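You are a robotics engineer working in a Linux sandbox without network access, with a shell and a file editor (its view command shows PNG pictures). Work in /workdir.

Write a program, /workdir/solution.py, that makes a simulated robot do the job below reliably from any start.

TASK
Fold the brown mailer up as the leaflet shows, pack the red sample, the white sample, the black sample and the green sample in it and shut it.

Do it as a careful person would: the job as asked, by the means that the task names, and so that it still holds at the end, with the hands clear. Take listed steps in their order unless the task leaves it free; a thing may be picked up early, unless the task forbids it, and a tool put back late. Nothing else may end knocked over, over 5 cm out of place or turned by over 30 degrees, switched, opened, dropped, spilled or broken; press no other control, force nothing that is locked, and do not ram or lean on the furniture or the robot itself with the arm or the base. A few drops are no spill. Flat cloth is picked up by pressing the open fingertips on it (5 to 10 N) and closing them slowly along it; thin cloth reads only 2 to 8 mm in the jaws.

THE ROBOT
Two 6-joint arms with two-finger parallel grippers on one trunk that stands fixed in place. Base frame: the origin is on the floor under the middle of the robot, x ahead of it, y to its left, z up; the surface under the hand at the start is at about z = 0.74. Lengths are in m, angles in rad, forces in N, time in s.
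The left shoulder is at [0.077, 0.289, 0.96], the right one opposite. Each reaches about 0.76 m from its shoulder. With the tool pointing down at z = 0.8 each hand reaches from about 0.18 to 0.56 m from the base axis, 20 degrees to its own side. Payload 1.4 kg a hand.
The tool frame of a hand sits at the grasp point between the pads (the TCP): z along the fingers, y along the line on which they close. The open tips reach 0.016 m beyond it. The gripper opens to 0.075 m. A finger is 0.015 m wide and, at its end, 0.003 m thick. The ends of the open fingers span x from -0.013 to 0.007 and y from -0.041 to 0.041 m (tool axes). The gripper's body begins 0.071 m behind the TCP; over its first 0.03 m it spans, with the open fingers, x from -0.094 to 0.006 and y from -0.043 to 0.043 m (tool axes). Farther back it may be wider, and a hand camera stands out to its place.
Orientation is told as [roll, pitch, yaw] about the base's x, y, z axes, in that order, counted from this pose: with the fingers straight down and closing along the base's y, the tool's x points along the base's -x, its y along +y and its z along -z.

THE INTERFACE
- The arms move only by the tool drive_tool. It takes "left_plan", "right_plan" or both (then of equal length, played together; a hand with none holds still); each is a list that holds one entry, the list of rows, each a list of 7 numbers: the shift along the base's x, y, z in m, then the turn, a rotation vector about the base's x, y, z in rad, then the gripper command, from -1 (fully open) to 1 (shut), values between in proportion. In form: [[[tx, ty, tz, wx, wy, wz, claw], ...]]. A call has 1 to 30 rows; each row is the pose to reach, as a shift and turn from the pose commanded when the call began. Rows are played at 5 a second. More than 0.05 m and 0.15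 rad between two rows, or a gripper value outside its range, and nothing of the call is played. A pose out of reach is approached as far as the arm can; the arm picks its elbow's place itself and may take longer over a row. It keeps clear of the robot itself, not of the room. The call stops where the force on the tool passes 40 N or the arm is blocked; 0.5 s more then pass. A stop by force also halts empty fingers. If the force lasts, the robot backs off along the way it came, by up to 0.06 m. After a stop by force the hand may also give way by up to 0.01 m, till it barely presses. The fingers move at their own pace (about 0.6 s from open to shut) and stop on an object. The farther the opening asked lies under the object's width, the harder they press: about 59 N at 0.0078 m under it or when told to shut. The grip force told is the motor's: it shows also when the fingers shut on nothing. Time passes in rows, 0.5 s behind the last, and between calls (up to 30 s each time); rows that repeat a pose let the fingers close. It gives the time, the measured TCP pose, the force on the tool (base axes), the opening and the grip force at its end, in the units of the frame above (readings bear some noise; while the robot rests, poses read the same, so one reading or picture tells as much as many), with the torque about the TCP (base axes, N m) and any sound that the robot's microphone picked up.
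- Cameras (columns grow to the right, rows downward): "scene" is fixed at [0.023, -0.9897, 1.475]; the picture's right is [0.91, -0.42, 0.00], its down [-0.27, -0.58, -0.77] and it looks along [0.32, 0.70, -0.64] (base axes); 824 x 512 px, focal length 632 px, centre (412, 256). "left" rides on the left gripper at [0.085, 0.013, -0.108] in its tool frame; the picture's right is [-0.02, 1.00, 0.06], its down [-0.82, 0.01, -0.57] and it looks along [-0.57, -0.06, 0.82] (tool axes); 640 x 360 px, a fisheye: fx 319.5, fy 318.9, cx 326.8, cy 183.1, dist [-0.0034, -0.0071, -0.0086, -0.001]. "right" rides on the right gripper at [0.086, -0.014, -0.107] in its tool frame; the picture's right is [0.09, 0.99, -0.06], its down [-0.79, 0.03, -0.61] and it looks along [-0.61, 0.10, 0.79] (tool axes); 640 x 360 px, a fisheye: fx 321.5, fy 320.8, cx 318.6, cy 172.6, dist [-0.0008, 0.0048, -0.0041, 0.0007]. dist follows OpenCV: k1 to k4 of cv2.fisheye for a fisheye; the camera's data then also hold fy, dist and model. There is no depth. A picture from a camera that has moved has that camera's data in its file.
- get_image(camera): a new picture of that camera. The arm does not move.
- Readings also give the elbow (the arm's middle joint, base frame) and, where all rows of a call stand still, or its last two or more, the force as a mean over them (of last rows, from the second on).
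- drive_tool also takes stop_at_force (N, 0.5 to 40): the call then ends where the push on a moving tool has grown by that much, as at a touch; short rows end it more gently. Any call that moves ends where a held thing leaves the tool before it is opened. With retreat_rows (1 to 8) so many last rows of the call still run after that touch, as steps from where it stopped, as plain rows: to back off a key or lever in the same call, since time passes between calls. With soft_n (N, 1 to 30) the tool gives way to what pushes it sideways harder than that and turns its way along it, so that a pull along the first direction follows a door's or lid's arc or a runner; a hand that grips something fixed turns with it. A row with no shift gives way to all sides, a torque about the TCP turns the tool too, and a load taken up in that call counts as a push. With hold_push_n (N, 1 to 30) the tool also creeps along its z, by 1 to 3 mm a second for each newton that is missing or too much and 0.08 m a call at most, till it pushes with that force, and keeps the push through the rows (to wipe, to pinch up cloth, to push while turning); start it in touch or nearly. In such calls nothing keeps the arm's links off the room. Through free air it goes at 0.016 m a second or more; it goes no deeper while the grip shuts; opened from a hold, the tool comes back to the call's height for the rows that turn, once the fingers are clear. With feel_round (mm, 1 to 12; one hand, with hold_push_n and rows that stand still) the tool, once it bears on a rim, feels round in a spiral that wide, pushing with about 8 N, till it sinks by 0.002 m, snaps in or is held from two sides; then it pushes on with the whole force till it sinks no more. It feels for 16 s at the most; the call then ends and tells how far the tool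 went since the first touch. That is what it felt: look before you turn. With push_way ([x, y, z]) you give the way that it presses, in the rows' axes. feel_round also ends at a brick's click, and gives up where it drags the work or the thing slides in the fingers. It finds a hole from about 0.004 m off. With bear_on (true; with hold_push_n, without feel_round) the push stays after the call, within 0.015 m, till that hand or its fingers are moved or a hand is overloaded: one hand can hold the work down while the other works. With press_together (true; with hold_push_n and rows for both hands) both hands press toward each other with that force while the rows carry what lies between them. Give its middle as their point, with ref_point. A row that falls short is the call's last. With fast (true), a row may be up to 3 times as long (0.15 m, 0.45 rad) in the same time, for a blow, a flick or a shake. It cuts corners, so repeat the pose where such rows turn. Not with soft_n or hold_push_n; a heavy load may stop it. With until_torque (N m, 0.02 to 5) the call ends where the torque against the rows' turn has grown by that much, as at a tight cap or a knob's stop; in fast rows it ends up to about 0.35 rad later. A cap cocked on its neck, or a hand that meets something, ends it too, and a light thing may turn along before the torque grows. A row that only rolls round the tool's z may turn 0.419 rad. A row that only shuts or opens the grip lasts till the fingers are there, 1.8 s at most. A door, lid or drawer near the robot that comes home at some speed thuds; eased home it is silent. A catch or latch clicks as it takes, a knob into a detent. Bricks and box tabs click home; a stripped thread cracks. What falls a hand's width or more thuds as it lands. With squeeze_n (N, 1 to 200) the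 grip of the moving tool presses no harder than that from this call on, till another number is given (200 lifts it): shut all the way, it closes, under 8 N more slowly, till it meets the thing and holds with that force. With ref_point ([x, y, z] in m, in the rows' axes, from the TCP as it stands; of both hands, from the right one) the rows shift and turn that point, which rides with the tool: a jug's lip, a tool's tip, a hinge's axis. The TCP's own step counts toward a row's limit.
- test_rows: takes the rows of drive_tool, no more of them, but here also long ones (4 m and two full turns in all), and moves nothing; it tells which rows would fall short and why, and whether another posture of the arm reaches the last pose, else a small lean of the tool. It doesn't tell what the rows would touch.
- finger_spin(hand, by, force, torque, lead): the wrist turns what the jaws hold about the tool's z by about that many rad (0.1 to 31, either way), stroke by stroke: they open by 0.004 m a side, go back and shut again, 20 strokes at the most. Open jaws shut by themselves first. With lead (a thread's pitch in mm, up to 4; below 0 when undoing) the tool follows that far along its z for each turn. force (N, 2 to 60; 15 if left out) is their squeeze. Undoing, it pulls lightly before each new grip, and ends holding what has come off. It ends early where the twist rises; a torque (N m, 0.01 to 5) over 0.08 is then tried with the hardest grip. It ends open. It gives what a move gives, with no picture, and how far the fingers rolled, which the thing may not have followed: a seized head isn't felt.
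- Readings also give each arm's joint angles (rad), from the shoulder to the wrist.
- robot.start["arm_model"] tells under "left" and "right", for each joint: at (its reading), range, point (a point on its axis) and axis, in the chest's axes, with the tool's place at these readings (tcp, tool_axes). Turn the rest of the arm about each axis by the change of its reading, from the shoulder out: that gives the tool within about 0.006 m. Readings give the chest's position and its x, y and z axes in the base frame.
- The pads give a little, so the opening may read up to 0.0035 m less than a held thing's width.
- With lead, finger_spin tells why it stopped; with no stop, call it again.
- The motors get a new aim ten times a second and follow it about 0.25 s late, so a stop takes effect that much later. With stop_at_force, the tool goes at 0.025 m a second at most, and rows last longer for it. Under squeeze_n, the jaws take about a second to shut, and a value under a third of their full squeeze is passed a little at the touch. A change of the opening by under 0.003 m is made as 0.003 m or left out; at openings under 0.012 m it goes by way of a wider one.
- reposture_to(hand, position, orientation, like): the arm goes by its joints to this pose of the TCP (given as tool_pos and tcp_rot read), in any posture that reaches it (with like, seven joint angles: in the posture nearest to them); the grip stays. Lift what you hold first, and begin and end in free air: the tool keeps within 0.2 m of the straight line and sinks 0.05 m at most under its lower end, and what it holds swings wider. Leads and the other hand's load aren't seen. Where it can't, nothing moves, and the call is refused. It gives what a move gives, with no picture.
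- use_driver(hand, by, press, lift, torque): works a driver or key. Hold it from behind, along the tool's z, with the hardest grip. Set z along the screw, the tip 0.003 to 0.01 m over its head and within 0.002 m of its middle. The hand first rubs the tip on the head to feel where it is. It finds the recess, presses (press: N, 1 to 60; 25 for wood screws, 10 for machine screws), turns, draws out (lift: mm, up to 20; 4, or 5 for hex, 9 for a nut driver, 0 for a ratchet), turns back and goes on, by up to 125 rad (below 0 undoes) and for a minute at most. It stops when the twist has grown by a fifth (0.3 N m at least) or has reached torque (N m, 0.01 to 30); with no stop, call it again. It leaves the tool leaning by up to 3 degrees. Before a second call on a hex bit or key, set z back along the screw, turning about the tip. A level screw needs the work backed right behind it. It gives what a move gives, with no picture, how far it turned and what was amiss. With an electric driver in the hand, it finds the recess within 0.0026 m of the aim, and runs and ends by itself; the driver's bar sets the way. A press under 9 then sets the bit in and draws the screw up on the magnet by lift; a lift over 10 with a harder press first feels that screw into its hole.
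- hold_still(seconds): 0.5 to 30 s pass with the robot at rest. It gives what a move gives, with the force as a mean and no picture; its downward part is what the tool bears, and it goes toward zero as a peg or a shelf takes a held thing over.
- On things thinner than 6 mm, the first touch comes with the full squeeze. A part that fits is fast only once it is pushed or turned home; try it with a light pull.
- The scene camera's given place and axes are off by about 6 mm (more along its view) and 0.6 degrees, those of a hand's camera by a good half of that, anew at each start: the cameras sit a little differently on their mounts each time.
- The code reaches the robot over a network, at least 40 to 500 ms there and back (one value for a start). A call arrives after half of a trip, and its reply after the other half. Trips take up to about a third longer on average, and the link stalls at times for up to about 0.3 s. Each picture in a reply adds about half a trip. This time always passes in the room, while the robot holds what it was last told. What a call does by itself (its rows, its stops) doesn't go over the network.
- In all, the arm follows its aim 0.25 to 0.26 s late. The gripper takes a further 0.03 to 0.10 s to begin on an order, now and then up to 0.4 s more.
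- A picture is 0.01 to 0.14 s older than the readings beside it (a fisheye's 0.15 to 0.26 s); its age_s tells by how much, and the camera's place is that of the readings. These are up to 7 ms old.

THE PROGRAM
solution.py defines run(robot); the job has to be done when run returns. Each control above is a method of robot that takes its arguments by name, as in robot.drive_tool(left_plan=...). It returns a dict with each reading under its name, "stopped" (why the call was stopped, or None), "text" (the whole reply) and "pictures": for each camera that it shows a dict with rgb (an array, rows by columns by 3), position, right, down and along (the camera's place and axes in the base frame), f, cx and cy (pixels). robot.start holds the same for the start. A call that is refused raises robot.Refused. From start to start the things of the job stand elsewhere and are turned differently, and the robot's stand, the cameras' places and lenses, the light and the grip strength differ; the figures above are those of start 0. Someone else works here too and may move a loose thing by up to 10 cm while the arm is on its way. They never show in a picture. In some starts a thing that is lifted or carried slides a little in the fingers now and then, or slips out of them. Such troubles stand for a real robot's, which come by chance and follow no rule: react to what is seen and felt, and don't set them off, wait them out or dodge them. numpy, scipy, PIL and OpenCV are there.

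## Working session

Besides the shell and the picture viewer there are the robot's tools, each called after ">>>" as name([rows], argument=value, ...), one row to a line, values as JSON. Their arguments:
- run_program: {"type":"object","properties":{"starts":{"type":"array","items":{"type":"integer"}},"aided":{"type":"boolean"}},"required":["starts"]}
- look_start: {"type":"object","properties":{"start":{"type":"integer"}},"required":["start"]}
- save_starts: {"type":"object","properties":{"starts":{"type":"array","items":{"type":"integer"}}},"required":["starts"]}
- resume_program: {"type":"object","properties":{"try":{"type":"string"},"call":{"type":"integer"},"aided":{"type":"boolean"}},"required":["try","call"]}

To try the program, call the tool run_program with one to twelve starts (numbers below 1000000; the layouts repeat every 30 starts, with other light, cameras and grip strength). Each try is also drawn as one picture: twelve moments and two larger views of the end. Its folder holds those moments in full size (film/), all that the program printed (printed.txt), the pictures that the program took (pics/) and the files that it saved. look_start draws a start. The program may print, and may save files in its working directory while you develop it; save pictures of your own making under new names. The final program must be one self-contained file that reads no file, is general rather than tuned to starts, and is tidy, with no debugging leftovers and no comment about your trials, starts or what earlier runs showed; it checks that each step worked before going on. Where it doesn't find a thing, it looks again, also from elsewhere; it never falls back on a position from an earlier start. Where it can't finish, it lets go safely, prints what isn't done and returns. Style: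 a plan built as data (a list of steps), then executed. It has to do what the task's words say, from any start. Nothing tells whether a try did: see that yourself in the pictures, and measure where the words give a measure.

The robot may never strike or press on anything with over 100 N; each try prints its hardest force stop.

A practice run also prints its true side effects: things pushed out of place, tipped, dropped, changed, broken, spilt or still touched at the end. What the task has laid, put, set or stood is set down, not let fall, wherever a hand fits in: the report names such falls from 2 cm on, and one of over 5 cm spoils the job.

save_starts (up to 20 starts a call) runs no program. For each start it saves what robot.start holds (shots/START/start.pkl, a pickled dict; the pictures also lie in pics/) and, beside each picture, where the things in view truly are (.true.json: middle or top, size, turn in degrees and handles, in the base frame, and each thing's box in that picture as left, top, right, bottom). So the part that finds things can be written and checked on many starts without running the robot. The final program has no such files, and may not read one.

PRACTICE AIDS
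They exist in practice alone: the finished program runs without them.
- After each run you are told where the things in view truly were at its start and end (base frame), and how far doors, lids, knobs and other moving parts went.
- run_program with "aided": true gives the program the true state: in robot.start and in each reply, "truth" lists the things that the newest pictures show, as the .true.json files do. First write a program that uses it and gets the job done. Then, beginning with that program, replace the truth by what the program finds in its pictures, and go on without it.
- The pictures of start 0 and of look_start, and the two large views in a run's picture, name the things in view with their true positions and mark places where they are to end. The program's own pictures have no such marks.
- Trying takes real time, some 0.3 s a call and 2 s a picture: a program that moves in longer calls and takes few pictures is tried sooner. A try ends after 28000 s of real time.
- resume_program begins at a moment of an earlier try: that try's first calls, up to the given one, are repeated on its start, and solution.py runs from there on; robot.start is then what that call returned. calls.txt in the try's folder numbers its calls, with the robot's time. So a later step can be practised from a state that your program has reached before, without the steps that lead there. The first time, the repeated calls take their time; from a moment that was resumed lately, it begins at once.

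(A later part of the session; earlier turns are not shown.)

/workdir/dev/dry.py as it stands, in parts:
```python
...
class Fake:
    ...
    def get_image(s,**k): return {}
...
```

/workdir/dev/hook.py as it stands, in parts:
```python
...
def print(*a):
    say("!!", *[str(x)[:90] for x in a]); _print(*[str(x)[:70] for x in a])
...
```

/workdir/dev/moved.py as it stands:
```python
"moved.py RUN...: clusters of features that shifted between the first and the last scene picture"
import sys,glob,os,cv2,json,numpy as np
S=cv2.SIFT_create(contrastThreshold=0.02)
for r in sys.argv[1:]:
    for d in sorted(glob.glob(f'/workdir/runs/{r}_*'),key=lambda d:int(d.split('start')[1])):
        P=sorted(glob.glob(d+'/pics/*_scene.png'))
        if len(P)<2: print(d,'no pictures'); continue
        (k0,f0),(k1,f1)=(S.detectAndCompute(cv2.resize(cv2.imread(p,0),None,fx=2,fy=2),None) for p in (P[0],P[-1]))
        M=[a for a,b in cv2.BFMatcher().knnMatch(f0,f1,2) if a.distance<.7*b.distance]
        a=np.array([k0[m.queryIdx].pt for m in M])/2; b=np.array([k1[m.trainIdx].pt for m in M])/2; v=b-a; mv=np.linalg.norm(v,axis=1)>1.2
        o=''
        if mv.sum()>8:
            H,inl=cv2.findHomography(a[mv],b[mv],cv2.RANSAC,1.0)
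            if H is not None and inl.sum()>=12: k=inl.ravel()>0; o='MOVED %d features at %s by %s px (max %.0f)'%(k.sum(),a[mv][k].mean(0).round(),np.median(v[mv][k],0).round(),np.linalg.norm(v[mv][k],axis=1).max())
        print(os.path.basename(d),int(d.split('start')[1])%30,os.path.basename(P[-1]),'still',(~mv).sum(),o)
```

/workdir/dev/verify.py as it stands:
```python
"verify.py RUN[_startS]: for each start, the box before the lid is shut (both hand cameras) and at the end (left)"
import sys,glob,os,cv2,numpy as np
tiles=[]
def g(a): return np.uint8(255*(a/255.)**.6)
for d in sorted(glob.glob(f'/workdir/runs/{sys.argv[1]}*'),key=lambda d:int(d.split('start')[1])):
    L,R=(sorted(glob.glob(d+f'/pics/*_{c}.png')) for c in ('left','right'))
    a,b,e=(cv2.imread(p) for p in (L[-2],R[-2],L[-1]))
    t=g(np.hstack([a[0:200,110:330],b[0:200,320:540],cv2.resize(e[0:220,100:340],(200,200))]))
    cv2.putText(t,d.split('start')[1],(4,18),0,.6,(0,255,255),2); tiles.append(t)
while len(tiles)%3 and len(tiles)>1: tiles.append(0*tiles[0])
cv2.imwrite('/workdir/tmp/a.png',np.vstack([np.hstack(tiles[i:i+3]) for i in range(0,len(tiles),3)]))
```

```bash
cd /workdir && python dev/verify.py 112 && python dev/moved.py 112; ls runs | tail -20; cat runs/112_start203/printed.txt; tail -30 runs/112_start203/calls.txt
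```

```text
112_start193 13 371_scene.png still 1206 
112_start194 14 434_scene.png still 1531 MOVED 14 features at [458. 249.] by [70. -3.] px (max 74)
112_start195 15 410_scene.png still 566 MOVED 567 features at [690. 272.] by [ 5. -2.] px (max 9)
112_start196 16 410_scene.png still 1301 MOVED 12 features at [522. 140.] by [ 13. -18.] px (max 27)
112_start197 17 390_scene.png still 1668 MOVED 13 features at [195. 215.] by [-8.  5.] px (max 32)
112_start198 18 397_scene.png still 2361 MOVED 12 features at [293. 174.] by [-53. -15.] px (max 64)
112_start199 19 428_scene.png still 1094 
112_start200 20 388_scene.png still 2235 
112_start201 21 416_scene.png still 423 MOVED 333 features at [544. 283.] by [2. 1.] px (max 3)
112_start202 22 373_scene.png still 975 MOVED 13 features at [227. 354.] by [-7.  7.] px (max 24)
112_start203 23 248_scene.png still 2296 
112_start204 24 392_scene.png still 2222 
108_start188
108_start189
108_start190
108_start191
108_start192
109_start184
110_start184
111_start184
112_start193
112_start194
112_start195
112_start196
112_start197
112_start198
112_start199
112_start200
112_start201
112_start202
112_start203
112_start204
stand the walls up and lock the right side: stopped in row 4 (right hand): the force on the tool passed its limit at 40 N (the readings are from after the stop); the commanded pose is now the measured one
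stand the walls up and lock the right side: the right side has sprung back half rolled
stand the walls up and lock the right side: the right side has sprung back half rolled
stand the walls up and lock the right side: the right side has sprung back half rolled
stand the walls up and lock the right side: the right side has sprung back half rolled
stand the walls up and lock the right side: the right side has sprung back half rolled
stand the walls up and lock the right side: the right side has sprung back half rolled
stand the walls up and lock the right side: the right side has sprung back half rolled
Not done: stand the walls up and lock the right side; lock the left side; set the box straight for packing; pack the red sample; pack the white sample; pack the black sample; pack the green sample; set the box straight for shutting; fold the wings and the flap; shut the lid
194 511.3 s drive_tool
195 513.7 s drive_tool
196 516.0 s drive_tool
197 518.5 s drive_tool
198 519.0 s get_image
199 519.7 s get_image
200 520.4 s get_image
201 523.4 s drive_tool
202 526.5 s drive_tool
203 529.4 s drive_tool
204 531.9 s drive_tool
205 534.3 s drive_tool
206 536.7 s drive_tool
207 537.2 s get_image
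208 537.9 s get_image
209 538.7 s get_image
210 541.8 s drive_tool
211 544.8 s drive_tool
212 547.8 s drive_tool
213 550.1 s drive_tool
214 552.6 s drive_tool
215 555.0 s drive_tool
216 555.5 s get_image
217 556.3 s get_image
218 557.0 s get_image
219 560.2 s drive_tool
220 563.2 s drive_tool
221 566.2 s drive_tool
222 568.6 s drive_tool
223 571.1 s drive_tool
```

```bash
cd /workdir && cat src/40_hands.py; wc -l src/*.py
```

```text
# ---------------------------------------------------------------- moving the hands

Aim = namedtuple("Aim", "pose gap wrench")
FULL_SQUEEZE = 200


class Trouble(Exception):
    """A step has not gone as it should."""


def need(condition, otherwise):
    if not condition:
        raise Trouble(otherwise)


def tilt(inward=0, forward=0, spin=0):
    """An attitude of the hand, counted from fingers down; the fingers then point inward and forward."""
    return turn(y=-forward) @ turn(x=-inward) @ turn(z=spin)


def aim(place, attitude=np.eye(4), gap=0, point=TIP, force=(0, 0, 0), torque=(0, 0, 0), contact=None):
    """The hand with this point of it at the place, exerting a force there (or at contact) and a torque."""
    pose = shift(*place) @ attitude @ DOWN @ shift(*np.negative(point))
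    lever = pose[:3, :3] @ (contact or point)
    return Aim(pose, gap, np.r_[force, np.cross(lever, force) + torque])


def placed(frame, goal, side=1):
    """An aim, given in this frame and mirrored if side is -1, in the room."""
    mirror = np.diag([1, side, 1, 1])
    axes = (frame @ mirror)[:3, :3]
    wrench = np.r_[axes @ goal.wrench[:3], side * axes @ goal.wrench[3:]]
    return Aim(frame @ mirror @ goal.pose @ mirror, goal.gap, wrench)


def blend(first, second, share):
    return Aim(between(first.pose, second.pose, share), *(a + (b - a) * share for a, b in zip(first[1:], second[1:])))


def strides(first, second, longest, widest):
    step = change(first, second)
    return max(norm(step[:3]) / longest, norm(step[3:]) / widest)


class Hands:
    """Moves the tools to their true aims. The joints are springs, so a force is made by aiming beyond."""

    def __init__(self, robot, eyes):
        self.robot, self.eyes, self.reading = robot, eyes, robot.start
        self.sent, self.aims, self.drift = {}, {}, {}
        self.heard, self.squeeze, self.margin = "", FULL_SQUEEZE, 0
        for hand in SIDE:
            self.start_afresh(hand, self.gap(hand))

    def gap(self, hand):
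        return 1000 * self.reading[f"{hand}_opening"]

    def joints(self, hand):
        roll, pitch, yaw = np.degrees(self.reading[f"{hand}_tcp_rot"])
        place = np.multiply(self.reading[f"{hand}_tool_pos"], 1000)
        return joints_for(hand, shift(*place) @ turn(z=yaw) @ turn(y=pitch) @ turn(x=roll) @ DOWN)[0]

    def pose(self, hand):
        return self.eyes.tool(hand, self.joints(hand))

    def shortfall(self, hand):
        return carry(self.aims[hand].pose, TIP) - carry(self.pose(hand), TIP)

    def start_afresh(self, hand, gap):
        """Command the pose that the hand has, so that the pose from which the next rows count is known."""
        with suppress(self.robot.Refused):
            self.robot.reposture_to(hand=hand, position=list(self.reading[f"{hand}_tool_pos"]),
                                    orientation=list(self.reading[f"{hand}_tcp_rot"]),
                                    like=list(self.reading[f"{hand}_joint angles"]))
        self.sent[hand] = links(hand, self.joints(hand))[-1]
        self.aims[hand] = Aim(self.pose(hand), gap, np.zeros(6))
        self.drift[hand] = self.joints(hand), np.zeros(6)

    def view(self, camera):
        picture = self.robot.get_image(camera=camera)["pictures"][camera]
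        joints, gaps = {hand: self.joints(hand) for hand in SIDE}, {hand: self.gap(hand) for hand in SIDE}
        return View(camera, picture, joints, gaps)

    def swing(self, hand, goal, start=None):
        """The way to an aim on which all joints turn evenly."""
        start = start or self.aims[hand]
        first, last = (self.eyes.joints(hand, end.pose)[0] for end in (start, goal))
        count = int(strides(start.pose, goal.pose, 80, 13) + abs(last - first)[5] / 60) + 1
        return [blend(start, goal, share)._replace(pose=self.eyes.tool(hand, first + (last - first) * share))
                for share in np.arange(1, count) / count] + [goal]

    def move(self, paths, speed=150, wait=0, squeeze=None):
        """Lead each hand along its list of aims, in step with the other, then wait for so many seconds.

        A squeeze holds until another is given.
        """
        self.squeeze, self.margin = squeeze or self.squeeze, 0.5
        rows = [{hand: self.aims[hand] for hand in paths}]
        for index in range(max(map(len, paths.values()))):
            legs = {hand: (rows[-1][hand], path[min(index, len(path) - 1)]) for hand, path in paths.items()}
            count = int(np.ceil(max(max(strides(a.pose, b.pose, speed / 5, 7.5), abs(b.gap - a.gap) / 25,
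                                        norm(b.wrench[:3] - a.wrench[:3]) / 6, 1) for a, b in legs.values()) - 1e-6))
            rows += [{hand: blend(*leg, (row + 1) / count) for hand, leg in legs.items()} for row in range(count)]
        rows = rows[1:] + rows[-1:] * round(5 * wait)
        while rows:
            rows = self.play(rows)

    def command(self, hand, goal):
        """The pose to ask for: beyond the aim by what the friction and the wanted force take up."""
        joints = self.eyes.joints(hand, goal.pose)[0]
        before, way = self.drift[hand]
        way = np.clip(way + 2 * (joints - before), -1, 1)
        self.drift[hand] = joints, way
        joints = joints + way * JOINT_LAG + joint_torques(hand, joints, goal.wrench) / JOINT_STIFFNESS
        pose = links(hand, np.clip(joints, JOINT_RANGE[0] + self.margin, JOINT_RANGE[1] - self.margin))[-1]
        return shift(x=max(0, -before_trunk(arm_balls(hand, pose, goal.gap)))) @ pose

    def play(self, rows):
        """Send the rows, and return those that are left if the robot breaks off."""
        orders, last = [], self.sent
        for index, row in enumerate(rows):
            poses = {hand: self.command(hand, goal) for hand, goal in row.items()}
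            count = 1 + int(max(strides(last[hand], poses[hand], 49, 8.4) for hand in row))
            orders += [(index, {hand: between(last[hand], poses[hand], (part + 1) / count) for hand in row})
                       for part in range(count)]
            last = poses
        for first in range(0, len(orders), 30):
            batch = orders[first:first + 30]
            plans = {f"{hand}_plan": [[self.order(hand, poses[hand], rows[index][hand].gap) for index, poses in batch]]
                     for hand in rows[0]}
            try:
                self.reading = self.robot.drive_tool(**plans, squeeze_n=self.squeeze)
            except self.robot.Refused as refusal:
                raise Trouble(refusal) from refusal
            text, stopped = self.reading["text"], self.reading["stopped"]
            self.heard += "".join(re.findall(r"heard:.*", text))
            if stopped or "out of reach" in text:
                number = re.search(r"row (\d+)", stopped or text)
                index = batch[min(int(number[1]), len(batch)) - 1 if number else 0][0]
                return self.take_up(rows[index:], stopped)
            self.sent.update(batch[-1][1])
            self.aims.update(rows[batch[-1][0]])
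        return []

    def take_up(self, rows, stopped):
        """The rows to go on with after a joint has met its end, a finger has lost touch or a press has jolted."""
        holding = {hand: goal for hand, goal in self.aims.items() if hand not in rows[0]}
        for hand, goal in {**(holding if stopped else {}), **rows[0]}.items():
            self.start_afresh(hand, goal.gap)
        rows = [{**holding, **row} for row in rows]
        if not stopped:
            self.margin += 2
            need(self.margin < 7 and "at its end" in self.reading["text"], "a pose was out of reach")
        elif "left the tool" not in stopped:
            hand = "left" if "left hand" in stopped else "right"
            need("force" in stopped and any(norm(row[hand].wrench[:3]) > 3 for row in rows[:5]), stopped)
            rows = [{**row, hand: row[hand]._replace(wrench=0.75 * row[hand].wrench)} for row in rows]
        return [{**self.aims, **holding}] * 2 + rows

    def order(self, hand, pose, gap):
        step = change(self.sent[hand], pose)
        return np.r_[step[:3] / 1000, np.radians(step[3:]), np.clip(1 - 2 * gap / WIDEST, -1, 1)].tolist()


  102 src/00_head.py
   85 src/10_arm.py
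   73 src/20_mailer.py
  297 src/30_eyes.py
  153 src/35_table.py
  164 src/40_hands.py
  158 src/50_job.py
  179 src/55_carry.py
  131 src/57_slide.py
  289 src/60_fold.py
  147 src/70_lid.py
   44 src/80_plan.py
 1822 total
```

View /workdir/tmp/a.png

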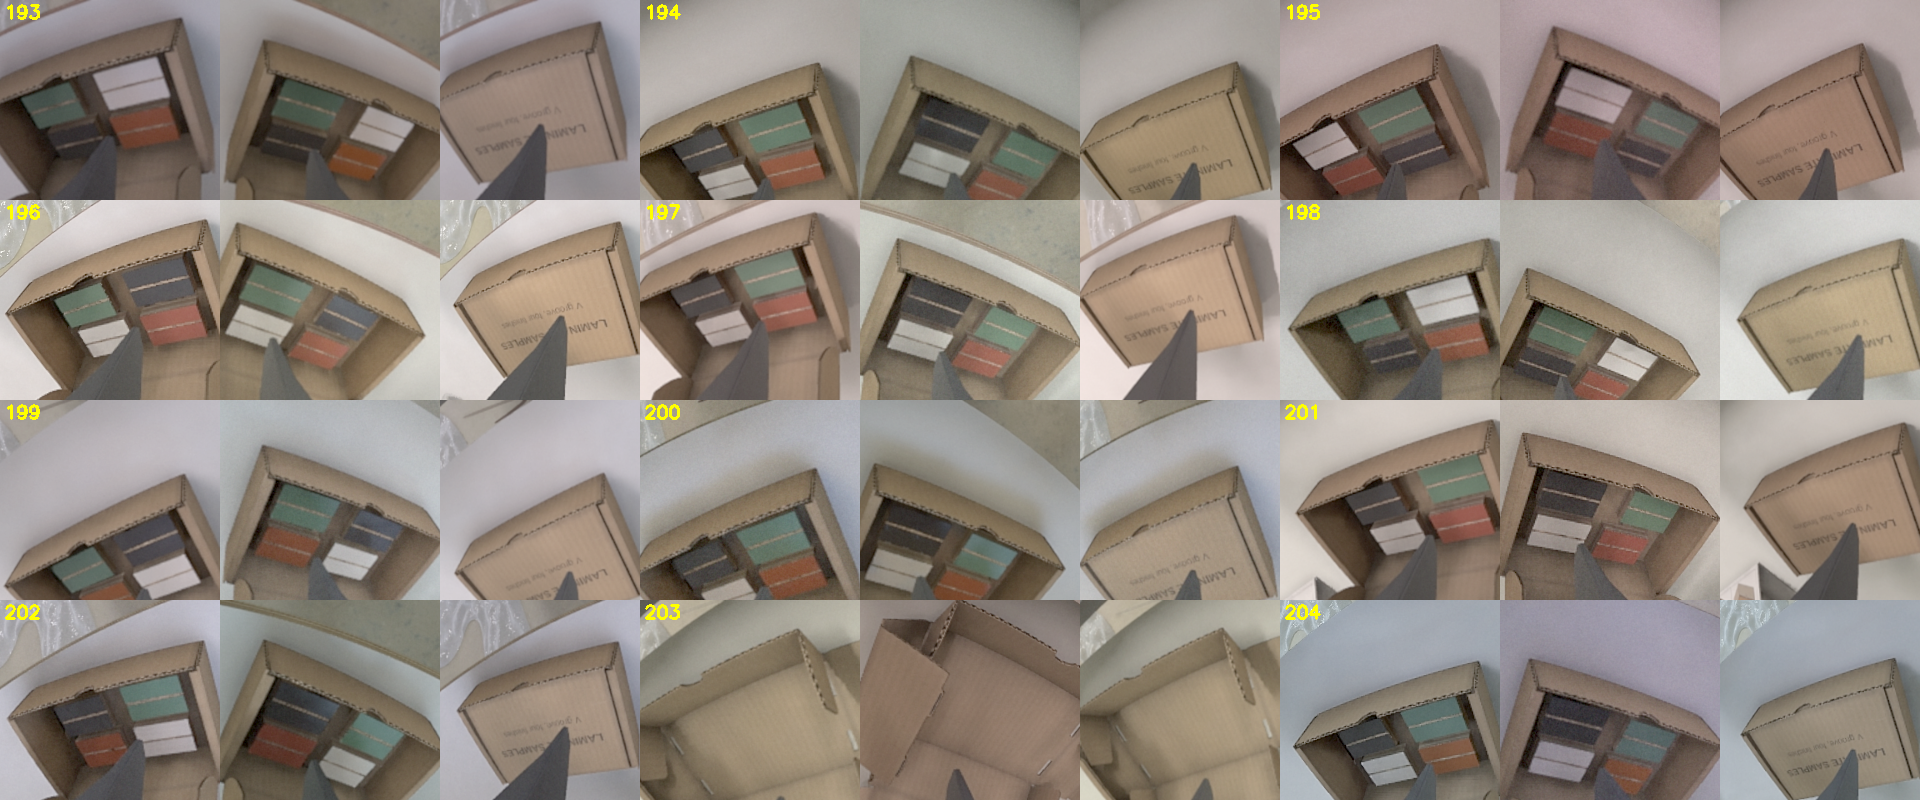

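```bash
cd /workdir && cat src/60_fold.py; cat src/80_plan.py
```

```text
# ---------------------------------------------------------------- folding the box

EARS = {"front": (-90, -11), "back": (82, 20)}  # where the finger meets each, and the hand's lean
OVER_EARS = aim((-80, 125, 160), tilt(0, -6, -10), WIDEST)


def pin(place, attitude, force):
    return [aim((*place, z), attitude, force=(0, 0, -push)) for z, push in ((80, 0), (8, 0), (2, 0), (2, force))]


def pin_blank(job, hand):
    """Hold the blank down with this hand, unless it does so already, and see where it lies."""
    if job.hands.aims[hand].wrench[2] > -20:
        job.visit(LOOKOUT, hands=[OTHER[hand]])
        job.go(hand, pin((0, 30), tilt(25), 24))
        job.locate(job.look([OTHER[hand], "scene"]), lying_flat(job))


def lying_flat(job):
    return [name for name, pose in panel_poses(job.folds).items() if np.allclose(pose, np.eye(4))]


def round_crease(x, y, z, angle, radius, inward, push=0, down=0, rise=0, lean=0, gap=0, point=(2, -3, 16)):
    """A fingertip on a circle about a crease that runs along x, pushing toward the crease."""
    return aim((x, y + radius * cos(angle), z + radius * sin(angle) + rise), tilt(inward, lean), gap, point,
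               (0, -push * cos(angle), -down - push * sin(angle)))


def pry(at, length, inward, follow, top, rise):
    """Push on a flat panel's cut edge, and lift it by friction while the finger tips along with it."""
    path = [at(0, length + 7, inward, rise=height) for height in (60, 25, 10, 3)]
    for out, push, down in ((6, 0, 2), (0, 5, 2.5), (0, 2, 6), (0, 6, 5)):
        path += [at(0, length + out, inward, push, down)] * 3
    path += [at(0, length, inward, 6, 1), at(2, length, inward, 6)]
    return path + [at(angle, length, inward - follow * angle, 6, rise=rise * min(1, angle / 30))
                   for angle in np.linspace(7, top, 6)]


def fold_ear(job, hand, end):
    """Pry an ear off the table, slide under it and fold it right over, so that it springs back to upright."""
    pin_blank(job, OTHER[hand])
    x, lean = EARS[end]
    edge = partial(round_crease, x, 100, -CARD / 2, lean=4 * (end == "back"))

    def under(angle, radius=44, down=0, point=(2, -3, 16)):
        return round_crease(x, 100, 0, angle, radius, np.interp(angle, (30, 110), (45, 0)), 0, down, 0, lean, 0, point)

    job.go(hand, pry(edge, 60, 3, 0.46, 50, 0)
           + [edge(50, 73, -20), edge(25, 76, 20, lean=max(lean, 0)), under(7, 74, point=(2, 3, 16))])
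    job.go(hand, [under(5, 66), under(6, 58), under(8, 50), under(17, 47),
                  *map(under, (35, 60, 85, 110, 135, 152, 161, 166, 169)), under(171, down=1.5), under(172, down=3.5),
                  *[under(174, down=6)] * 3, *map(under, (160, 135, 110)), under(100, 80)])
    job.folds[f"{hand} {end} ear"] = 88


def ear_stands(job, hand, end):
    job.visit(OVER_EARS, hands=[hand])
    return job.gauge(job.look([hand, "scene"]), f"{hand} {end} ear", 0, 104, 8) > 60


def curl_side(job, hand):
    """Bend the end of a side up a little, so that a finger can get under it later."""
    pin_blank(job, OTHER[hand])
    edge = partial(round_crease, -30, 168, -CARD / 2, gap=WIDEST, point=(2, WIDEST / 2, 16))
    job.go(hand, pry(edge, 66, 6, 0.6, 62, 8), wait=1)
    job.go(hand, [edge(62, 80, -31, rise=8), edge(40, 96, 0, rise=40)])
    job.folds[f"{hand} top"] = 8


def side_curls(job, hand):
    job.visit(LOOKOUT, hands=[hand])
    return job.gauge(job.look([hand, "scene"]), f"{hand} top", 0, 30, 2) > 8


def on_ear(end, wall, lean, gap=0, rise=0, ear=88, down=0, torque=0):
    """The fingers on an upright ear of the front or back wall, by which they turn that wall."""
    way, reach, height = (1, 48, 35) if end == "back" else (-1, 28, 42)
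    bend = turn(y=-way * wall) @ turn(x=ear - 90)
    place = carry(shift(64 * way, 100) @ bend, (reach * way, 0, height))
    return aim(place, bend @ tilt(0, lean), gap, (0, 0, 4 + rise), (0, 0, -down), (0, -way * torque, 0))


# The hand's lean against the wall, the angle to bend the wall to, and the seconds there.
FRONT_STROKES = [(10, 40, 2), (38, 68, 2), (60, 88, 8)]
HOLDING_LEAN = -35
HOLDING_ANGLE = 85  # of the back wall; if it leans inward, the side catches on the lid's wing


def kept(end, angle, seconds):
    """The angle that a wall keeps after it was held at this one. The lid weighs on the back wall."""
    return (angle - (8 if end == "front" else 20)) * np.interp(seconds, (2, 8), (0.58, 0.63))


def ear_pose(job, end, wall, lean):
    return placed(job.eyes.mailer(), on_ear(end, wall, lean), SIDE["right"]).pose


def joint_margin(job, end, wall, lean):
    return job.eyes.joints("right", ear_pose(job, end, wall, lean))[1]


def back_lean(job):
    """The least lean against the back wall with which the hand reaches its ear."""
    wall = job.folds["back"]
    stretch = sum(joint_margin(job, "back", wall, more - wall) < 4 for more in range(-3, 20))
    return max(stretch - 3 - wall, HOLDING_LEAN)


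def lift_wall(job, end, lean, top, seconds):
    start = job.folds[end]
    at = partial(on_ear, end, lean=lean)
    ear = 76 if end == "back" else 72
    job.go("right", [on_ear(end, start, lean + 7 * (end == "back"), 30, 45), at(start, gap=30)] + [at(start)] * 3)
    job.holds_card("right", f"{end} ear")
    job.go("right", [at(start + (top - start) * share, ear=88 + (ear - 88) * min(1, 1.5 * share), down=3, torque=220)
                     for share in np.linspace(0.1, 1, 5)], wait=seconds)


def crease_wall(job, end, lean, top, seconds):
    lift_wall(job, end, lean, top, seconds)
    rest = job.folds[end] = kept(end, top, seconds)
    at = partial(on_ear, end, rest, lean)
    job.go("right", [on_ear(end, (top + rest) / 2, lean, ear=82), at(), at(30), at(30), at(30, 30)])


def crease_walls(job):
    """Bend the front and back walls up by their right ears, in strokes that the arm has room for."""
    job.go("right", [aim((-90, 120, 120), gap=30)])
    for lean, top, seconds in FRONT_STROKES:
        if job.folds["front"] < kept("front", top, seconds) - 8:
            poses = [ear_pose(job, "front", job.folds["front"], lean - less) for less in range(15)]
            lean -= sum(job.eyes.before_trunk("right", pose, 30) < -2 for pose in poses)
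            top -= sum(joint_margin(job, "front", top - less, lean) < 4 for less in range(10))
            crease_wall(job, "front", lean, top, seconds)
    for _ in range(4):
        lean = back_lean(job)
        if lean > HOLDING_LEAN + 1:
            crease_wall(job, "back", lean, min(62 - lean, 86), 3)


def on_ears(wall, rise=0, push=0, down=0):
    """The slanting edge of one open finger on the front ear."""
    place = carry(shift(-64, 100, rise) @ turn(y=wall), (-58, 0, 26))
    return aim(place, tilt(42, 0, 90), 66, (-16, 36.5, -3.3), (push, 0, -down))


def across_ears(gap):
    """The slanting edges of both fingers on the ears of the upright walls, which follow the gap by friction."""
    return aim((0, 100, 58), tilt(42, 0, 90), gap, (-16, 0, -3.3), (0, 0, -20))


def stand_walls(job):
    """Stand both walls up, and leave the left hand holding them by their ears."""
    lean = back_lean(job)
    lift_wall(job, "back", lean, HOLDING_ANGLE, 0)
    back = partial(on_ear, "back", HOLDING_ANGLE, lean)
    job.go("right", [back(ear=76, down=12, torque=220)])
    job.go("left", [aim((-12, 8, z), tilt(22, 24)) for z in (2, 100)] + [aim((-40, 100, 120), tilt(30, 0, 45), 66)])
    for push in (4, 5, 6):
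        job.go("left", [on_ears(55, 35)], wait=0.2)
        expected = round(job.folds["front"])
        slant = job.gauge(job.look(["left"]), "front", expected - 3, expected + 3, 1) - 1
        job.go("left", [on_ears(slant, 12), on_ears(slant, 5), on_ears(slant, 2), on_ears(slant + 1, 0, push / 2, 3),
                        on_ears(slant + 4, 0, push, 6), on_ears(slant + 16, 0, push, 9), on_ears(78, 0, push - 1, 11),
                        on_ears(86, 0, 1.5, 13), on_ears(90, 0, 0, 14)], wait=0.4)
        if norm(job.hands.shortfall("left")[:2]) < 12:
            break
        job.go("left", [on_ears(80), on_ears(70, 35)])
    else:
        raise Trouble("the front wall does not come up")
    job.go("left", [across_ears(66), across_ears(62)], wait=0.4)
    job.go("right", [back(ear=80), back(ear=95), back(ear=92), back(30, ear=92), back(30, ear=92), back(30, 50, ear=92),
                     aim((-8, 200, 125), tilt(20, 30))])
    job.folds.update(front=90, back=90)
    views = job.look(["left"])
    for end in EARS:
        need(job.gauge(views, end, 30, 90, 20) > 80, f"the {end} wall has sprung back")


def astride(gap, z, y=99.7, down=0, x=22):
    """The fingers on both faces of a side. They slant, so that the palm meets its top as they near the floor."""
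    return aim((x, y, z), tilt(0, 44), gap, force=(0, 0, -down), contact=(6, 0, -50))


def pushing(y, z, inward, lean, gap=0, force=(0, 0, 0)):
    """The tip of the inner finger at a place beside or over a side."""
    return aim((-8, y, z), tilt(inward) @ tilt(0, lean), gap, (2, -gap / 2 - 2, 15), force)


def raising(angle, radius, *rest):
    return pushing(103 + radius * cos(angle) + 2 * sin(angle), radius * sin(angle) - 2 * cos(angle), *rest)


def rolling(angle, radius, gap, push=2):
    return pushing(98 + radius * cos(angle) + 2 * sin(angle), 65 + radius * sin(angle) - 2 * cos(angle), 0, 27, gap,
                   (0, -push * sin(angle), push * cos(angle)))


def side_folds(hand, *angles):
    return {f"{hand} {part}": angle for part, angle in zip(("outer", "top", "inner"), angles)}


def roll_side(job, hand):
    """Raise a side, roll it over the ears, pinch it flat and press its tabs home."""
    path = [pushing(*row, 10) for row in ((244, 110, 12), (243, 18, 12), (242, 10, 14), (240, 7, 16), (230, 7, 22),
                                          (220, 7, 26))]
    path += [raising(*row) for row in ((18.5, 113, 28, 10), (40, 105, 32, 20), (65, 98, 25, 27, 20),
                                       (80, 102, 15, 27, 45), (92, 106, 8, 27, 70))]
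    job.go(hand, path + [rolling(115, 42, 75), rolling(140, 42, 75), rolling(160, 42, 75), rolling(180, 44, 72)])
    job.go(hand, [rolling(200, 46, 65), rolling(220, 48, 52), rolling(235, 52, 42, 0),
                  astride(36, 16, 88, 2), astride(34, 10, 90, 5)], speed=55, wait=0.4)
    job.hands.heard = ""
    for press, span in ((14, 70), (16, 73), (18, 67), (18, 71), (18, 71)):
        job.go(hand, [astride(0, 11, down=2)], wait=1)
        if 5 < job.hands.gap(hand) < 16:
            pressed = partial(astride, z=7, down=press)
            job.go(hand, [astride(0, 11, down=2)] * 4 + [astride(0, 7, down=6), pressed(0)], wait=0.8, squeeze=7)
            job.go(hand, [pressed(0)], wait=1.4, squeeze=2)
            job.go(hand, [pressed(13)], wait=0.8)  # the tabs spring inward to their slots
            if "click" in job.hands.heard:
                break
        job.go(hand, [astride(13, 9), *[astride(22, 9, 95)] * 2, astride(22, 9, 95, 5)], wait=0.4, squeeze=FULL_SQUEEZE)
        if hand == "right":  # the walls that the other hand holds may be nipping the side
            job.go("left", [across_ears(span)], wait=0.4)
    else:
        job.go(hand, [rolling(*row, 0)
                      for row in ((235, 52, 42), (220, 48, 52), (200, 46, 65), (180, 44, 75), (130, 60, 75))])
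        raise Trouble(f"the tabs of the {hand} side have not clicked home")
    job.folds.update(side_folds(hand, 90, 90, 90))
    leave_side(job, hand)


def leave_side(job, hand):
    job.go(hand, [astride(13, 8, down=2), *[astride(30, 8, 97)] * 2, astride(30, 85, 97)], squeeze=FULL_SQUEEZE)


def lock_first_side(job):
    need(job.folds["right inner"] < 45, "the right side has sprung back half rolled")
    job.visit(LOOKOUT)
    job.go("left", pin((-12, 8), tilt(22, 24), 15))
    crease_walls(job)
    stand_walls(job)
    roll_side(job, "right")
    job.go("left", [on_ears(90), on_ears(90, 30), aim((-20, 180, 120), tilt(22, 10, 45))])


def lock_second_side(job):
    need(job.folds["left inner"] < 45, "the left side has sprung back half rolled")
    if abs(job.eyes.spot[2]) > 9:
        berth_box(job, 2)
    job.go("right", [astride(36, 90), astride(36, 20), astride(36, 12), astride(0, 12)], wait=0.8, squeeze=SQUEEZE)
    job.go("right", [astride(0, 7, down=6), astride(0, 7, down=13)])
    job.hands.squeeze = FULL_SQUEEZE
    roll_side(job, "left")
    leave_side(job, "right")


def side_stands(hand, job):
    """Tell a locked side from one that lies flat or has sprung half open; the walls spring back with the first."""
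    slants = grid((0, 18, 35, 51), (0, 20, 32, 44)) if hand == "right" else [(90, 90)]
    loose = [{**side_folds(hand, *angles), "front": front, "back": back}
             for angles in ((0, 16, 6), (12, 18, 28), (14, 34, 64), (48, 38, 62)) for front, back in slants]
    job.inspect(loose + [{**side_folds(hand, 90, 90, 90), "front": 90, "back": 90}])
    return job.folds[f"{hand} outer"] > 80


CLEAR_OF_TRUNK = 372  # the least x in the room for fingers astride a side


def at_berth(job, leeway):
    return all(abs(job.eyes.spot - job.berth) < leeway * np.array([5, 10, 2.5]))


def berth_box(job, leeway=1):
    """Take the box by a side and slide it to where both hands reach its lid."""
    for slides in range(5):
        if at_berth(job, leeway + max(slides - 1, 0) / 3):
            return
        at = partial(astride, x=np.clip(CLEAR_OF_TRUNK - min(job.eyes.spot[0], job.berth[0]), -14, 22))
        hand = "left" if job.eyes.spot[1] + job.berth[1] > 0 and job.folds["left outer"] > 80 else "right"
        job.visit(HOME, np.eye(4), [OTHER[hand]])
        job.go(hand, [at(40, 100), at(40, 38), at(0, 38)], wait=0.8, squeeze=SQUEEZE)
        job.eyes.state[Eyes.SPOT] = job.berth
        job.go(hand, [at(0, 39)], speed=60, wait=0.2)
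        job.go(hand, [at(40, 38)] * 3 + [at(40, 100)], squeeze=FULL_SQUEEZE)
        job.inspect()
    raise Trouble("the box does not follow the hand")


# ---------------------------------------------------------------- the plan

Step = namedtuple("Step", "name act check arguments", defaults=[None, ()])
TRIES = 8


def make_plan():
    plan = [Step("find the mailer and the samples", survey),
            Step("move samples out of the way", make_room),
            Step("slide the mailer between the hands", slide_blank),
            Step("look at the mailer closely", calibrate)]
    for hand in SIDE:
        plan += [Step(f"fold the {hand} {end} ear", fold_ear, ear_stands, (hand, end)) for end in EARS]
        plan += [Step(f"curl the {hand} side", curl_side, side_curls, (hand,))]
    plan += [Step("stand the walls up and lock the right side", lock_first_side, partial(side_stands, "right")),
             Step("lock the left side", lock_second_side, partial(side_stands, "left")),
             Step("set the box straight for packing", berth_box)]
    plan += [Step(f"pack the {colour} sample", pack, is_packed, (colour,)) for colour in COLOURS]
    return plan + [Step("set the box straight for shutting", berth_box),
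                   Step("fold the wings and the flap", crease_lid, lid_creased),
                   Step("shut the lid", shut_lid, lid_is_shut)]


def carry_out(job, step):
    """Do a step and check it. After trouble let go, see how things stand and try again."""
    for attempt in range(TRIES):
        try:
            if not (attempt and step.check and step.check(job, *step.arguments)):
                step.act(job, *step.arguments)
                need(not step.check or step.check(job, *step.arguments), "it does not look done")
            return True
        except Trouble as trouble:
            print(f"{step.name}: {trouble}")
            job.let_go()
    return False


def run(robot):
    job, plan = Job(robot), make_plan()
    for index, step in enumerate(plan):
        if not carry_out(job, step):
            print("Not done:", "; ".join(step.name for step in plan[index:]))
            return
    print("The mailer is folded, packed and shut.")
```

```bash
cd /workdir && sed -n 125,175p runs/112_start203/calls.txt; ls runs/112_start203/pics | sed -n 30,80p | tr '\n' ' '
```

```text
125 319.4 s drive_tool
126 324.3 s drive_tool
127 327.4 s drive_tool
128 331.0 s drive_tool
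129 335.8 s drive_tool
130 339.1 s drive_tool
131 342.6 s drive_tool
132 349.6 s drive_tool
133 354.3 s drive_tool
134 357.5 s drive_tool
135 361.7 s drive_tool
136 368.1 s drive_tool
137 371.3 s drive_tool
138 374.7 s drive_tool
139 380.5 s drive_tool
140 384.1 s drive_tool
141 387.3 s drive_tool
142 390.1 s drive_tool
143 391.5 s drive_tool
144 395.5 s drive_tool
145 398.1 s drive_tool
146 398.6 s get_image
147 402.1 s drive_tool
148 404.1 s drive_tool
149 408.3 s drive_tool
150 408.7 s get_image
151 414.8 s drive_tool
152 418.2 s drive_tool
153 419.9 s drive_tool
154 421.2 s reposture_to
155 422.4 s reposture_to
156 429.4 s drive_tool
157 432.4 s drive_tool
158 435.6 s drive_tool
159 440.4 s drive_tool
160 443.1 s drive_tool
161 445.6 s drive_tool
162 446.1 s get_image
163 446.9 s get_image
164 447.6 s get_image
165 451.2 s drive_tool
166 454.2 s drive_tool
167 457.1 s drive_tool
168 459.5 s drive_tool
169 461.9 s drive_tool
170 464.2 s drive_tool
171 464.7 s get_image
172 465.4 s get_image
173 466.1 s get_image
174 469.2 s drive_tool
175 472.2 s drive_tool
025_left.png 026_right.json 026_right.png 030_left.json 030_left.png 040_left.json 040_left.png 045_left.json 045_left.png 055_left.json 055_left.png 063_left.json 063_left.png 064_right.json 064_right.png 065_scene.json 065_scene.png 071_left.json 071_left.png 072_right.json 072_right.png 073_scene.json 073_scene.png 075_left.json 075_left.png 076_right.json 076_right.png 079_left.json 079_left.png 080_right.json 080_right.png 082_left.json 082_left.png 083_right.json 083_right.png 086_left.json 086_left.png 087_right.json 087_right.png 089_left.json 089_left.png 090_right.json 090_right.png 093_left.json 093_left.png 094_right.json 094_right.png 097_left.json 097_left.png 098_scene.json 098_scene.png 
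```

```bash
cd /workdir && cp solution.py tmp/solution_112.py && cp -r src tmp/src_112 && cat dev/build && cat dev/x7.py && cat > solution.py <<'EOF'
def run(robot):
    s = robot.start
    print(s["text"][:1800])
    for c in ("left", "right", "scene"):
        r = robot.get_image(camera=c)
    print(r.get("truth"))
EOF
```

```text
#!/usr/bin/env python
"build [final] [last=N] [first=N] [from=RUNDIR:CALL] [extra.py ...]"
import sys,glob,pickle,zlib,base64,os
os.chdir('/workdir'); A=dict(a.split('=') for a in sys.argv[1:] if '=' in a)
s=''.join(open(f).read() for f in sorted(glob.glob('src/[0-9]*.py')))
if 'final' not in sys.argv:
    blob,first,n=None,0,0
    if 'from' in A:
        d,n=A['from'].split(':'); n=int(n); d,=glob.glob('runs/%s*'%d) if '_' not in d else ['runs/'+d]; first,b=pickle.load(open(d+'/states.pkl','rb'))[n]; blob=base64.b64encode(zlib.compress(b)).decode(); print('resume',d,n,'step',first)
    s+='\n_BLOB,_FIRST,_LAST,_N0=%r,%d,%s,%d\n'%(blob,int(A.get('first',first)),int(A['last'])+1 if 'last' in A else None,n)+open('dev/hook.py').read()+''.join(open(a).read() for a in sys.argv[1:] if a.endswith('.py'))
compile(s,'solution.py','exec'); open('solution.py','w').write(s)
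def _thaw(job, blob):
    d, e, h, t = _pk.loads(blob); vars(job).update(d); vars(job.eyes).update(e)
def rep(job, tag):
    T = job.hands.robot.T; P = inv(job.eyes.mailer()) @ job.hands.pose("right")
    say(tag, carry(P, TIP), "gap %.1f G%.0f" % (job.hands.gap("right"), job.hands.reading["right_grip_force"]), np.int32(job.hands.reading["right_ft_force"]), [T.get("brown mailer " + n, {}).get("now") for n in ("right outer wall", "right wall top", "right inner wall", "front wall", "back wall")], job.hands.heard)
def exp(job):
    job.eyes.state[:] = _STATE
    job.go("left", [across_ears(62)], [astride(0, 11, down=2)], wait=1); rep(job, "start")
    job.go("right", [astride(0, 11, down=2)] * 4 + [astride(0, 7, down=6), astride(0, 7, down=14)], wait=0.8, squeeze=7); rep(job, "press")
    for squeeze, press in ((3, 14), (1, 14), (1, 18), (1, 22)):
        job.go("right", [astride(0, 7, down=press)], wait=1, squeeze=squeeze); rep(job, "sq %d %d" % (squeeze, press))
    job.go("right", [astride(13, 7, down=14)], wait=0.8); rep(job, "open")
def make_plan(): return [Step("0 x", exp)]
_STATE = [0.2712371678679995, 0.0513049288922021, 0.03460472535990282, -1.8641619847796254, 1.3288085988345009, 1.855061842142358, -0.6735676924924878, -0.0351397499172365, 0.08729126752231521, -0.14043218111540862, -0.21146261706531685, -0.2917353330963526, -7.745117745821814, 0.07150566728158025, -0.12170518803026768, 0.19573748339248184, -0.5297771141924829, 0.0972400723587986, -0.8126139894933045, -0.22952073915160115, 6.547065761153841, 0.012285939027112084, 0.10630536806795639, -0.25603827814254476, -0.08087003845616815, 0.2777259065162226, 0.33099720223603873, -1.0727029699336244, -0.4275253332442839, 2.178592463132095, -0.41473477399254766, 0.1759309450732754, 0.06928832863030521, -0.5066116888185447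, -0.09574006767820861, -0.14361303603660566, -3.7092283347944766, -2.252077516409051, -0.05666988281450286, -0.2885810904018361, -0.8408087989248029, -0.029802846369760962, -2.2445530278573362, -0.86862832321361, 0.4574859421439846, -0.5009426538573529, -0.21559308708816316, 0.34867248422284364, -5.146084561115789, -4.203017440137582, -2.0770264421755527, 0.019359742884267218, -0.41113143562338866, 0.16146456531447095, 379.0091287373773, 71.89841727541854, 0.3697090182089322, 732.8855141272619]
```

>>> resume_program(try="112_start203", call=153, aided=true)

```text
start 203: the program ran to its end; ended at 422 s after 3 calls; force stops 1, the hardest at 40 N; side effects: sample box right side is still touched; sample box right inner is still touched; sample box left back ear is still touched; sample box right roll is still touched; picture: runs/113_start203/film.png
truly, at the start (base frame, m): brown mailer middle [0.413, -0.149, 0.733], turned -95.0 degrees; red sample middle [0.235, -0.424, 0.74], turned -61.0 degrees; brown mailer inside top [0.417, -0.15, 0.734], turned -95.0 degrees; white sample middle [0.422, 0.15, 0.74], turned -126.0 degrees; black sample middle [0.365, -0.461, 0.74], turned 137.0 degrees; green sample middle [0.397, 0.32, 0.74], turned -171.0 degrees; brown mailer left front ear middle [0.33, -0.014, 0.733], turned to -0.0 degrees (shut 90.0, open 0.0); brown mailer left outer wall middle [0.424, -0.015, 0.733], turned to 0.0 degrees (shut 90.0, open 0.0); brown mailer left wall top middle [0.427, 0.02, 0.733], turned to 0.0 degrees (shut 90.0, open 0.0); brown mailer front wall middle [0.318, -0.142, 0.733], turned to 0.0 degrees (shut 90.0, open 0.0); brown mailer left inner wall middle [0.429, 0.054, 0.733], turned to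 0.0 degrees (shut 90.0, open 0.0); brown mailer right front ear middle [0.309, -0.27, 0.733], turned to -0.0 degrees (shut 90.0, open 0.0); brown mailer right outer wall middle [0.403, -0.284, 0.733], turned to 0.0 degrees (shut 90.0, open 0.0); brown mailer right wall top middle [0.4, -0.319, 0.733], turned to 0.0 degrees (shut 90.0, open 0.0); brown mailer right inner wall middle [0.397, -0.353, 0.733], turned to 0.0 degrees (shut 90.0, open 0.0); brown mailer left back ear middle [0.517, -0.029, 0.733], turned to 0.0 degrees (shut 90.0, open 0.0)
truly, at the end (base frame, m): brown mailer middle [0.391, -0.006, 0.733], turned -91.0 degrees; red sample middle [0.235, -0.424, 0.74], turned -61.0 degrees; brown mailer inside top [0.395, -0.006, 0.734], turned -91.0 degrees; black sample middle [0.365, -0.461, 0.74], turned 137.0 degrees; green sample middle [0.492, 0.313, 0.74], turned -168.0 degrees; brown mailer right outer wall middle [0.389, -0.109, 0.764], turned to 90.0 degrees (shut 90.0, open 0.0); brown mailer right inner wall middle [0.389, -0.103, 0.767], turned to 111.9 degrees (shut 90.0, open 0.0); brown mailer right back ear middle [0.427, -0.107, 0.765], turned to 89.6 degrees (shut 90.0, open 0.0); brown mailer right front ear middle [0.354, -0.105, 0.763], turned to 89.6 degrees (shut 90.0, open 0.0); brown mailer right wall top middle [0.389, -0.106, 0.797], turned to 68.1 degrees (shut 90.0, open 0.0); brown mailer left back ear middle [0.431, 0.093, 0.765], turned to 89.8 degrees (shut 90.0, open 0.0); brown mailer left front ear middle [0.358, 0.095, 0.763], turned to 90.1 degrees (shut 90.0, open 0.0); brown mailer left outer wall middle [0.394, 0.129, 0.733], turned to 0.5 degrees (shut 90.0, open 0.0); brown mailer left lid wing middle [0.468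, 0.108, 0.859], turned to 0.0 degrees (shut 90.0, open 0.0); brown mailer front wall middle [0.327, -0.005, 0.764], turned to 90.2 degrees (shut 90.0, open 0.0); brown mailer back wall middle [0.458, -0.008, 0.764], turned to 85.3 degrees (shut 90.0, open 0.0)
truly, parts that move: brown mailer left front ear turns from 90 (shut) to 0 (open) degrees: -0 at the start, -0 to 93.8 on the way, 90.1 at the end; brown mailer left outer wall turns from 90 (shut) to 0 (open) degrees: 0 at the start, 0 to 0.5 on the way, 0.5 at the end; brown mailer left wall top turns from 90 (shut) to 0 (open) degrees: 0 at the start, -0.1 to 39.1 on the way, 16.2 at the end; brown mailer front wall turns from 90 (shut) to 0 (open) degrees: 0 at the start, 0 to 92.1 on the way, 90.2 at the end; brown mailer left inner wall turns from 90 (shut) to 0 (open) degrees: 0 at the start, 0 to 23.5 on the way, 7.3 at the end; brown mailer right front ear turns from 90 (shut) to 0 (open) degrees: -0 at the start, -0 to 90.6 on the way, 89.6 at the end; brown mailer right outer wall turns from 90 (shut) to 0 (open) degrees: 0 at the start, 0 to 90.4 on the way, 90 at the end; brown mailer right wall top turns from 90 (shut) to 0 (open) degrees: 0 at the start, 0 to 98 on the way, 68.1 at the end
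.0, 'tilt': 0, 'foot_top_z': [0.731, 0.749]}, {'name': 'green sample', 'centre': [0.492, 0.313, 0.74], 'size': [0.062, 0.042, 0.018], 'yaw': -168.0, 'tilt': 0, 'foot_top_z': [0.731, 0.749]}, {'name': 'brown mailer right outer wall', 'centre': [0.389, -0.109, 0.764], 'moves': 'turns', 'axis': [-1.0, 0.02, 0.0], 'pivot': [0.389, -0.109, 0.733], 'now': 90.0, 'shut_open': [90.0, 0.0]}, {'name': 'brown mailer right inner wall', 'centre': [0.389, -0.103, 0.767], 'handles': [[0.389, -0.103, 0.744]], 'moves': 'turns', 'axis': [-1.0, 0.02, 0.0], 'pivot': [0.389, -0.103, 0.798], 'now': 111.9, 'shut_open': [90.0, 0.0]}, {'name': 'brown mailer right back ear', 'centre': [0.427, -0.107, 0.765], 'handles': [[0.403, -0.107, 0.763]], 'moves': 'turns', 'axis': [-0.08, 0.0, -1.0], 'pivot': [0.455, -0.108, 0.765], 'now': 89.6, 'shut_open': [90.0, 0.0]}, {'name': 'brown mailer right front ear', 'centre': [0.354, -0.105, 0.763], 'handles': [[0.377, -0.106, 0.759]], 'moves': 'turns', 'axis': [0.0, 0.0, 1.0], 'pivot': [0.325, -0.104, 0.765], 'now': 89.6, 'shut_open': [90.0, 0.0]}, {'name': 'brown mailer right wall top', 'centre': [0.389, -0.106, 0.797], 'moves': 'turns', 'axis': [-1.0, 0.02, 0.0], 'pivot': [0.389, -0.109, 0.796], 'now': 68.1, 'shut_open': [90.0, 0.0]}, {'name': 'brown mailer left back ear', 'centre': [0.431, 0.093, 0.765], 'handles': [[0.408, 0.094, 0.763]], 'moves': 'turns', 'axis': [0.08, 0.0, 1.0], 'pivot': [0.46, 0.092, 0.765], 'now': 89.8, 'shut_open': [90.0, 0.0]}, {'name': 'brown mailer left front ear', 'centre': [0.358, 0.095, 0.763], 'handles': [[0.382, 0.094, 0.759]], 'moves': 'turns', 'axis': [0.0, 0.0, -1.0], 'pivot': [0.33, 0.095, 0.765], 'now': 90.1, 'shut_open': [90.0, 0.0]}, {'name': 'brown mailer left outer wall', 'centre': [0.394, 0.129, 0.733], 'moves': 'turns',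 'axis': [1.0, -0.02, 0.0], 'pivot': [0.394, 0.097, 0.733], 'now': 0.5, 'shut_open': [90.0, 0.0]}, {'name': 'brown mailer left lid wing', 'centre': [0.468, 0.108, 0.859], 'handles': [[0.47, 0.13, 0.873]], 'moves': 'turns', 'axis': [0.08, 0.0, 1.0], 'pivot': [0.467, 0.084, 0.856], 'now': 0.0, 'shut_open': [90.0, 0.0]}, {'name': 'brown mailer front wall', 'centre': [0.327, -0.005, 0.764], 'moves': 'turns', 'axis': [0.02, 1.0, 0.0], 'pivot': [0.327, -0.005, 0.733], 'now': 90.2, 'shut_open': [90.0, 0.0]}, {'name': 'brown mailer back wall', 'centre': [0.458, -0.008, 0.764], 'moves': 'turns', 'axis': [-0.02, -1.0, 0.0], 'pivot': [0.455, -0.008, 0.733], 'now': 85.3, 'shut_open': [90.0, 0.0]}]
```

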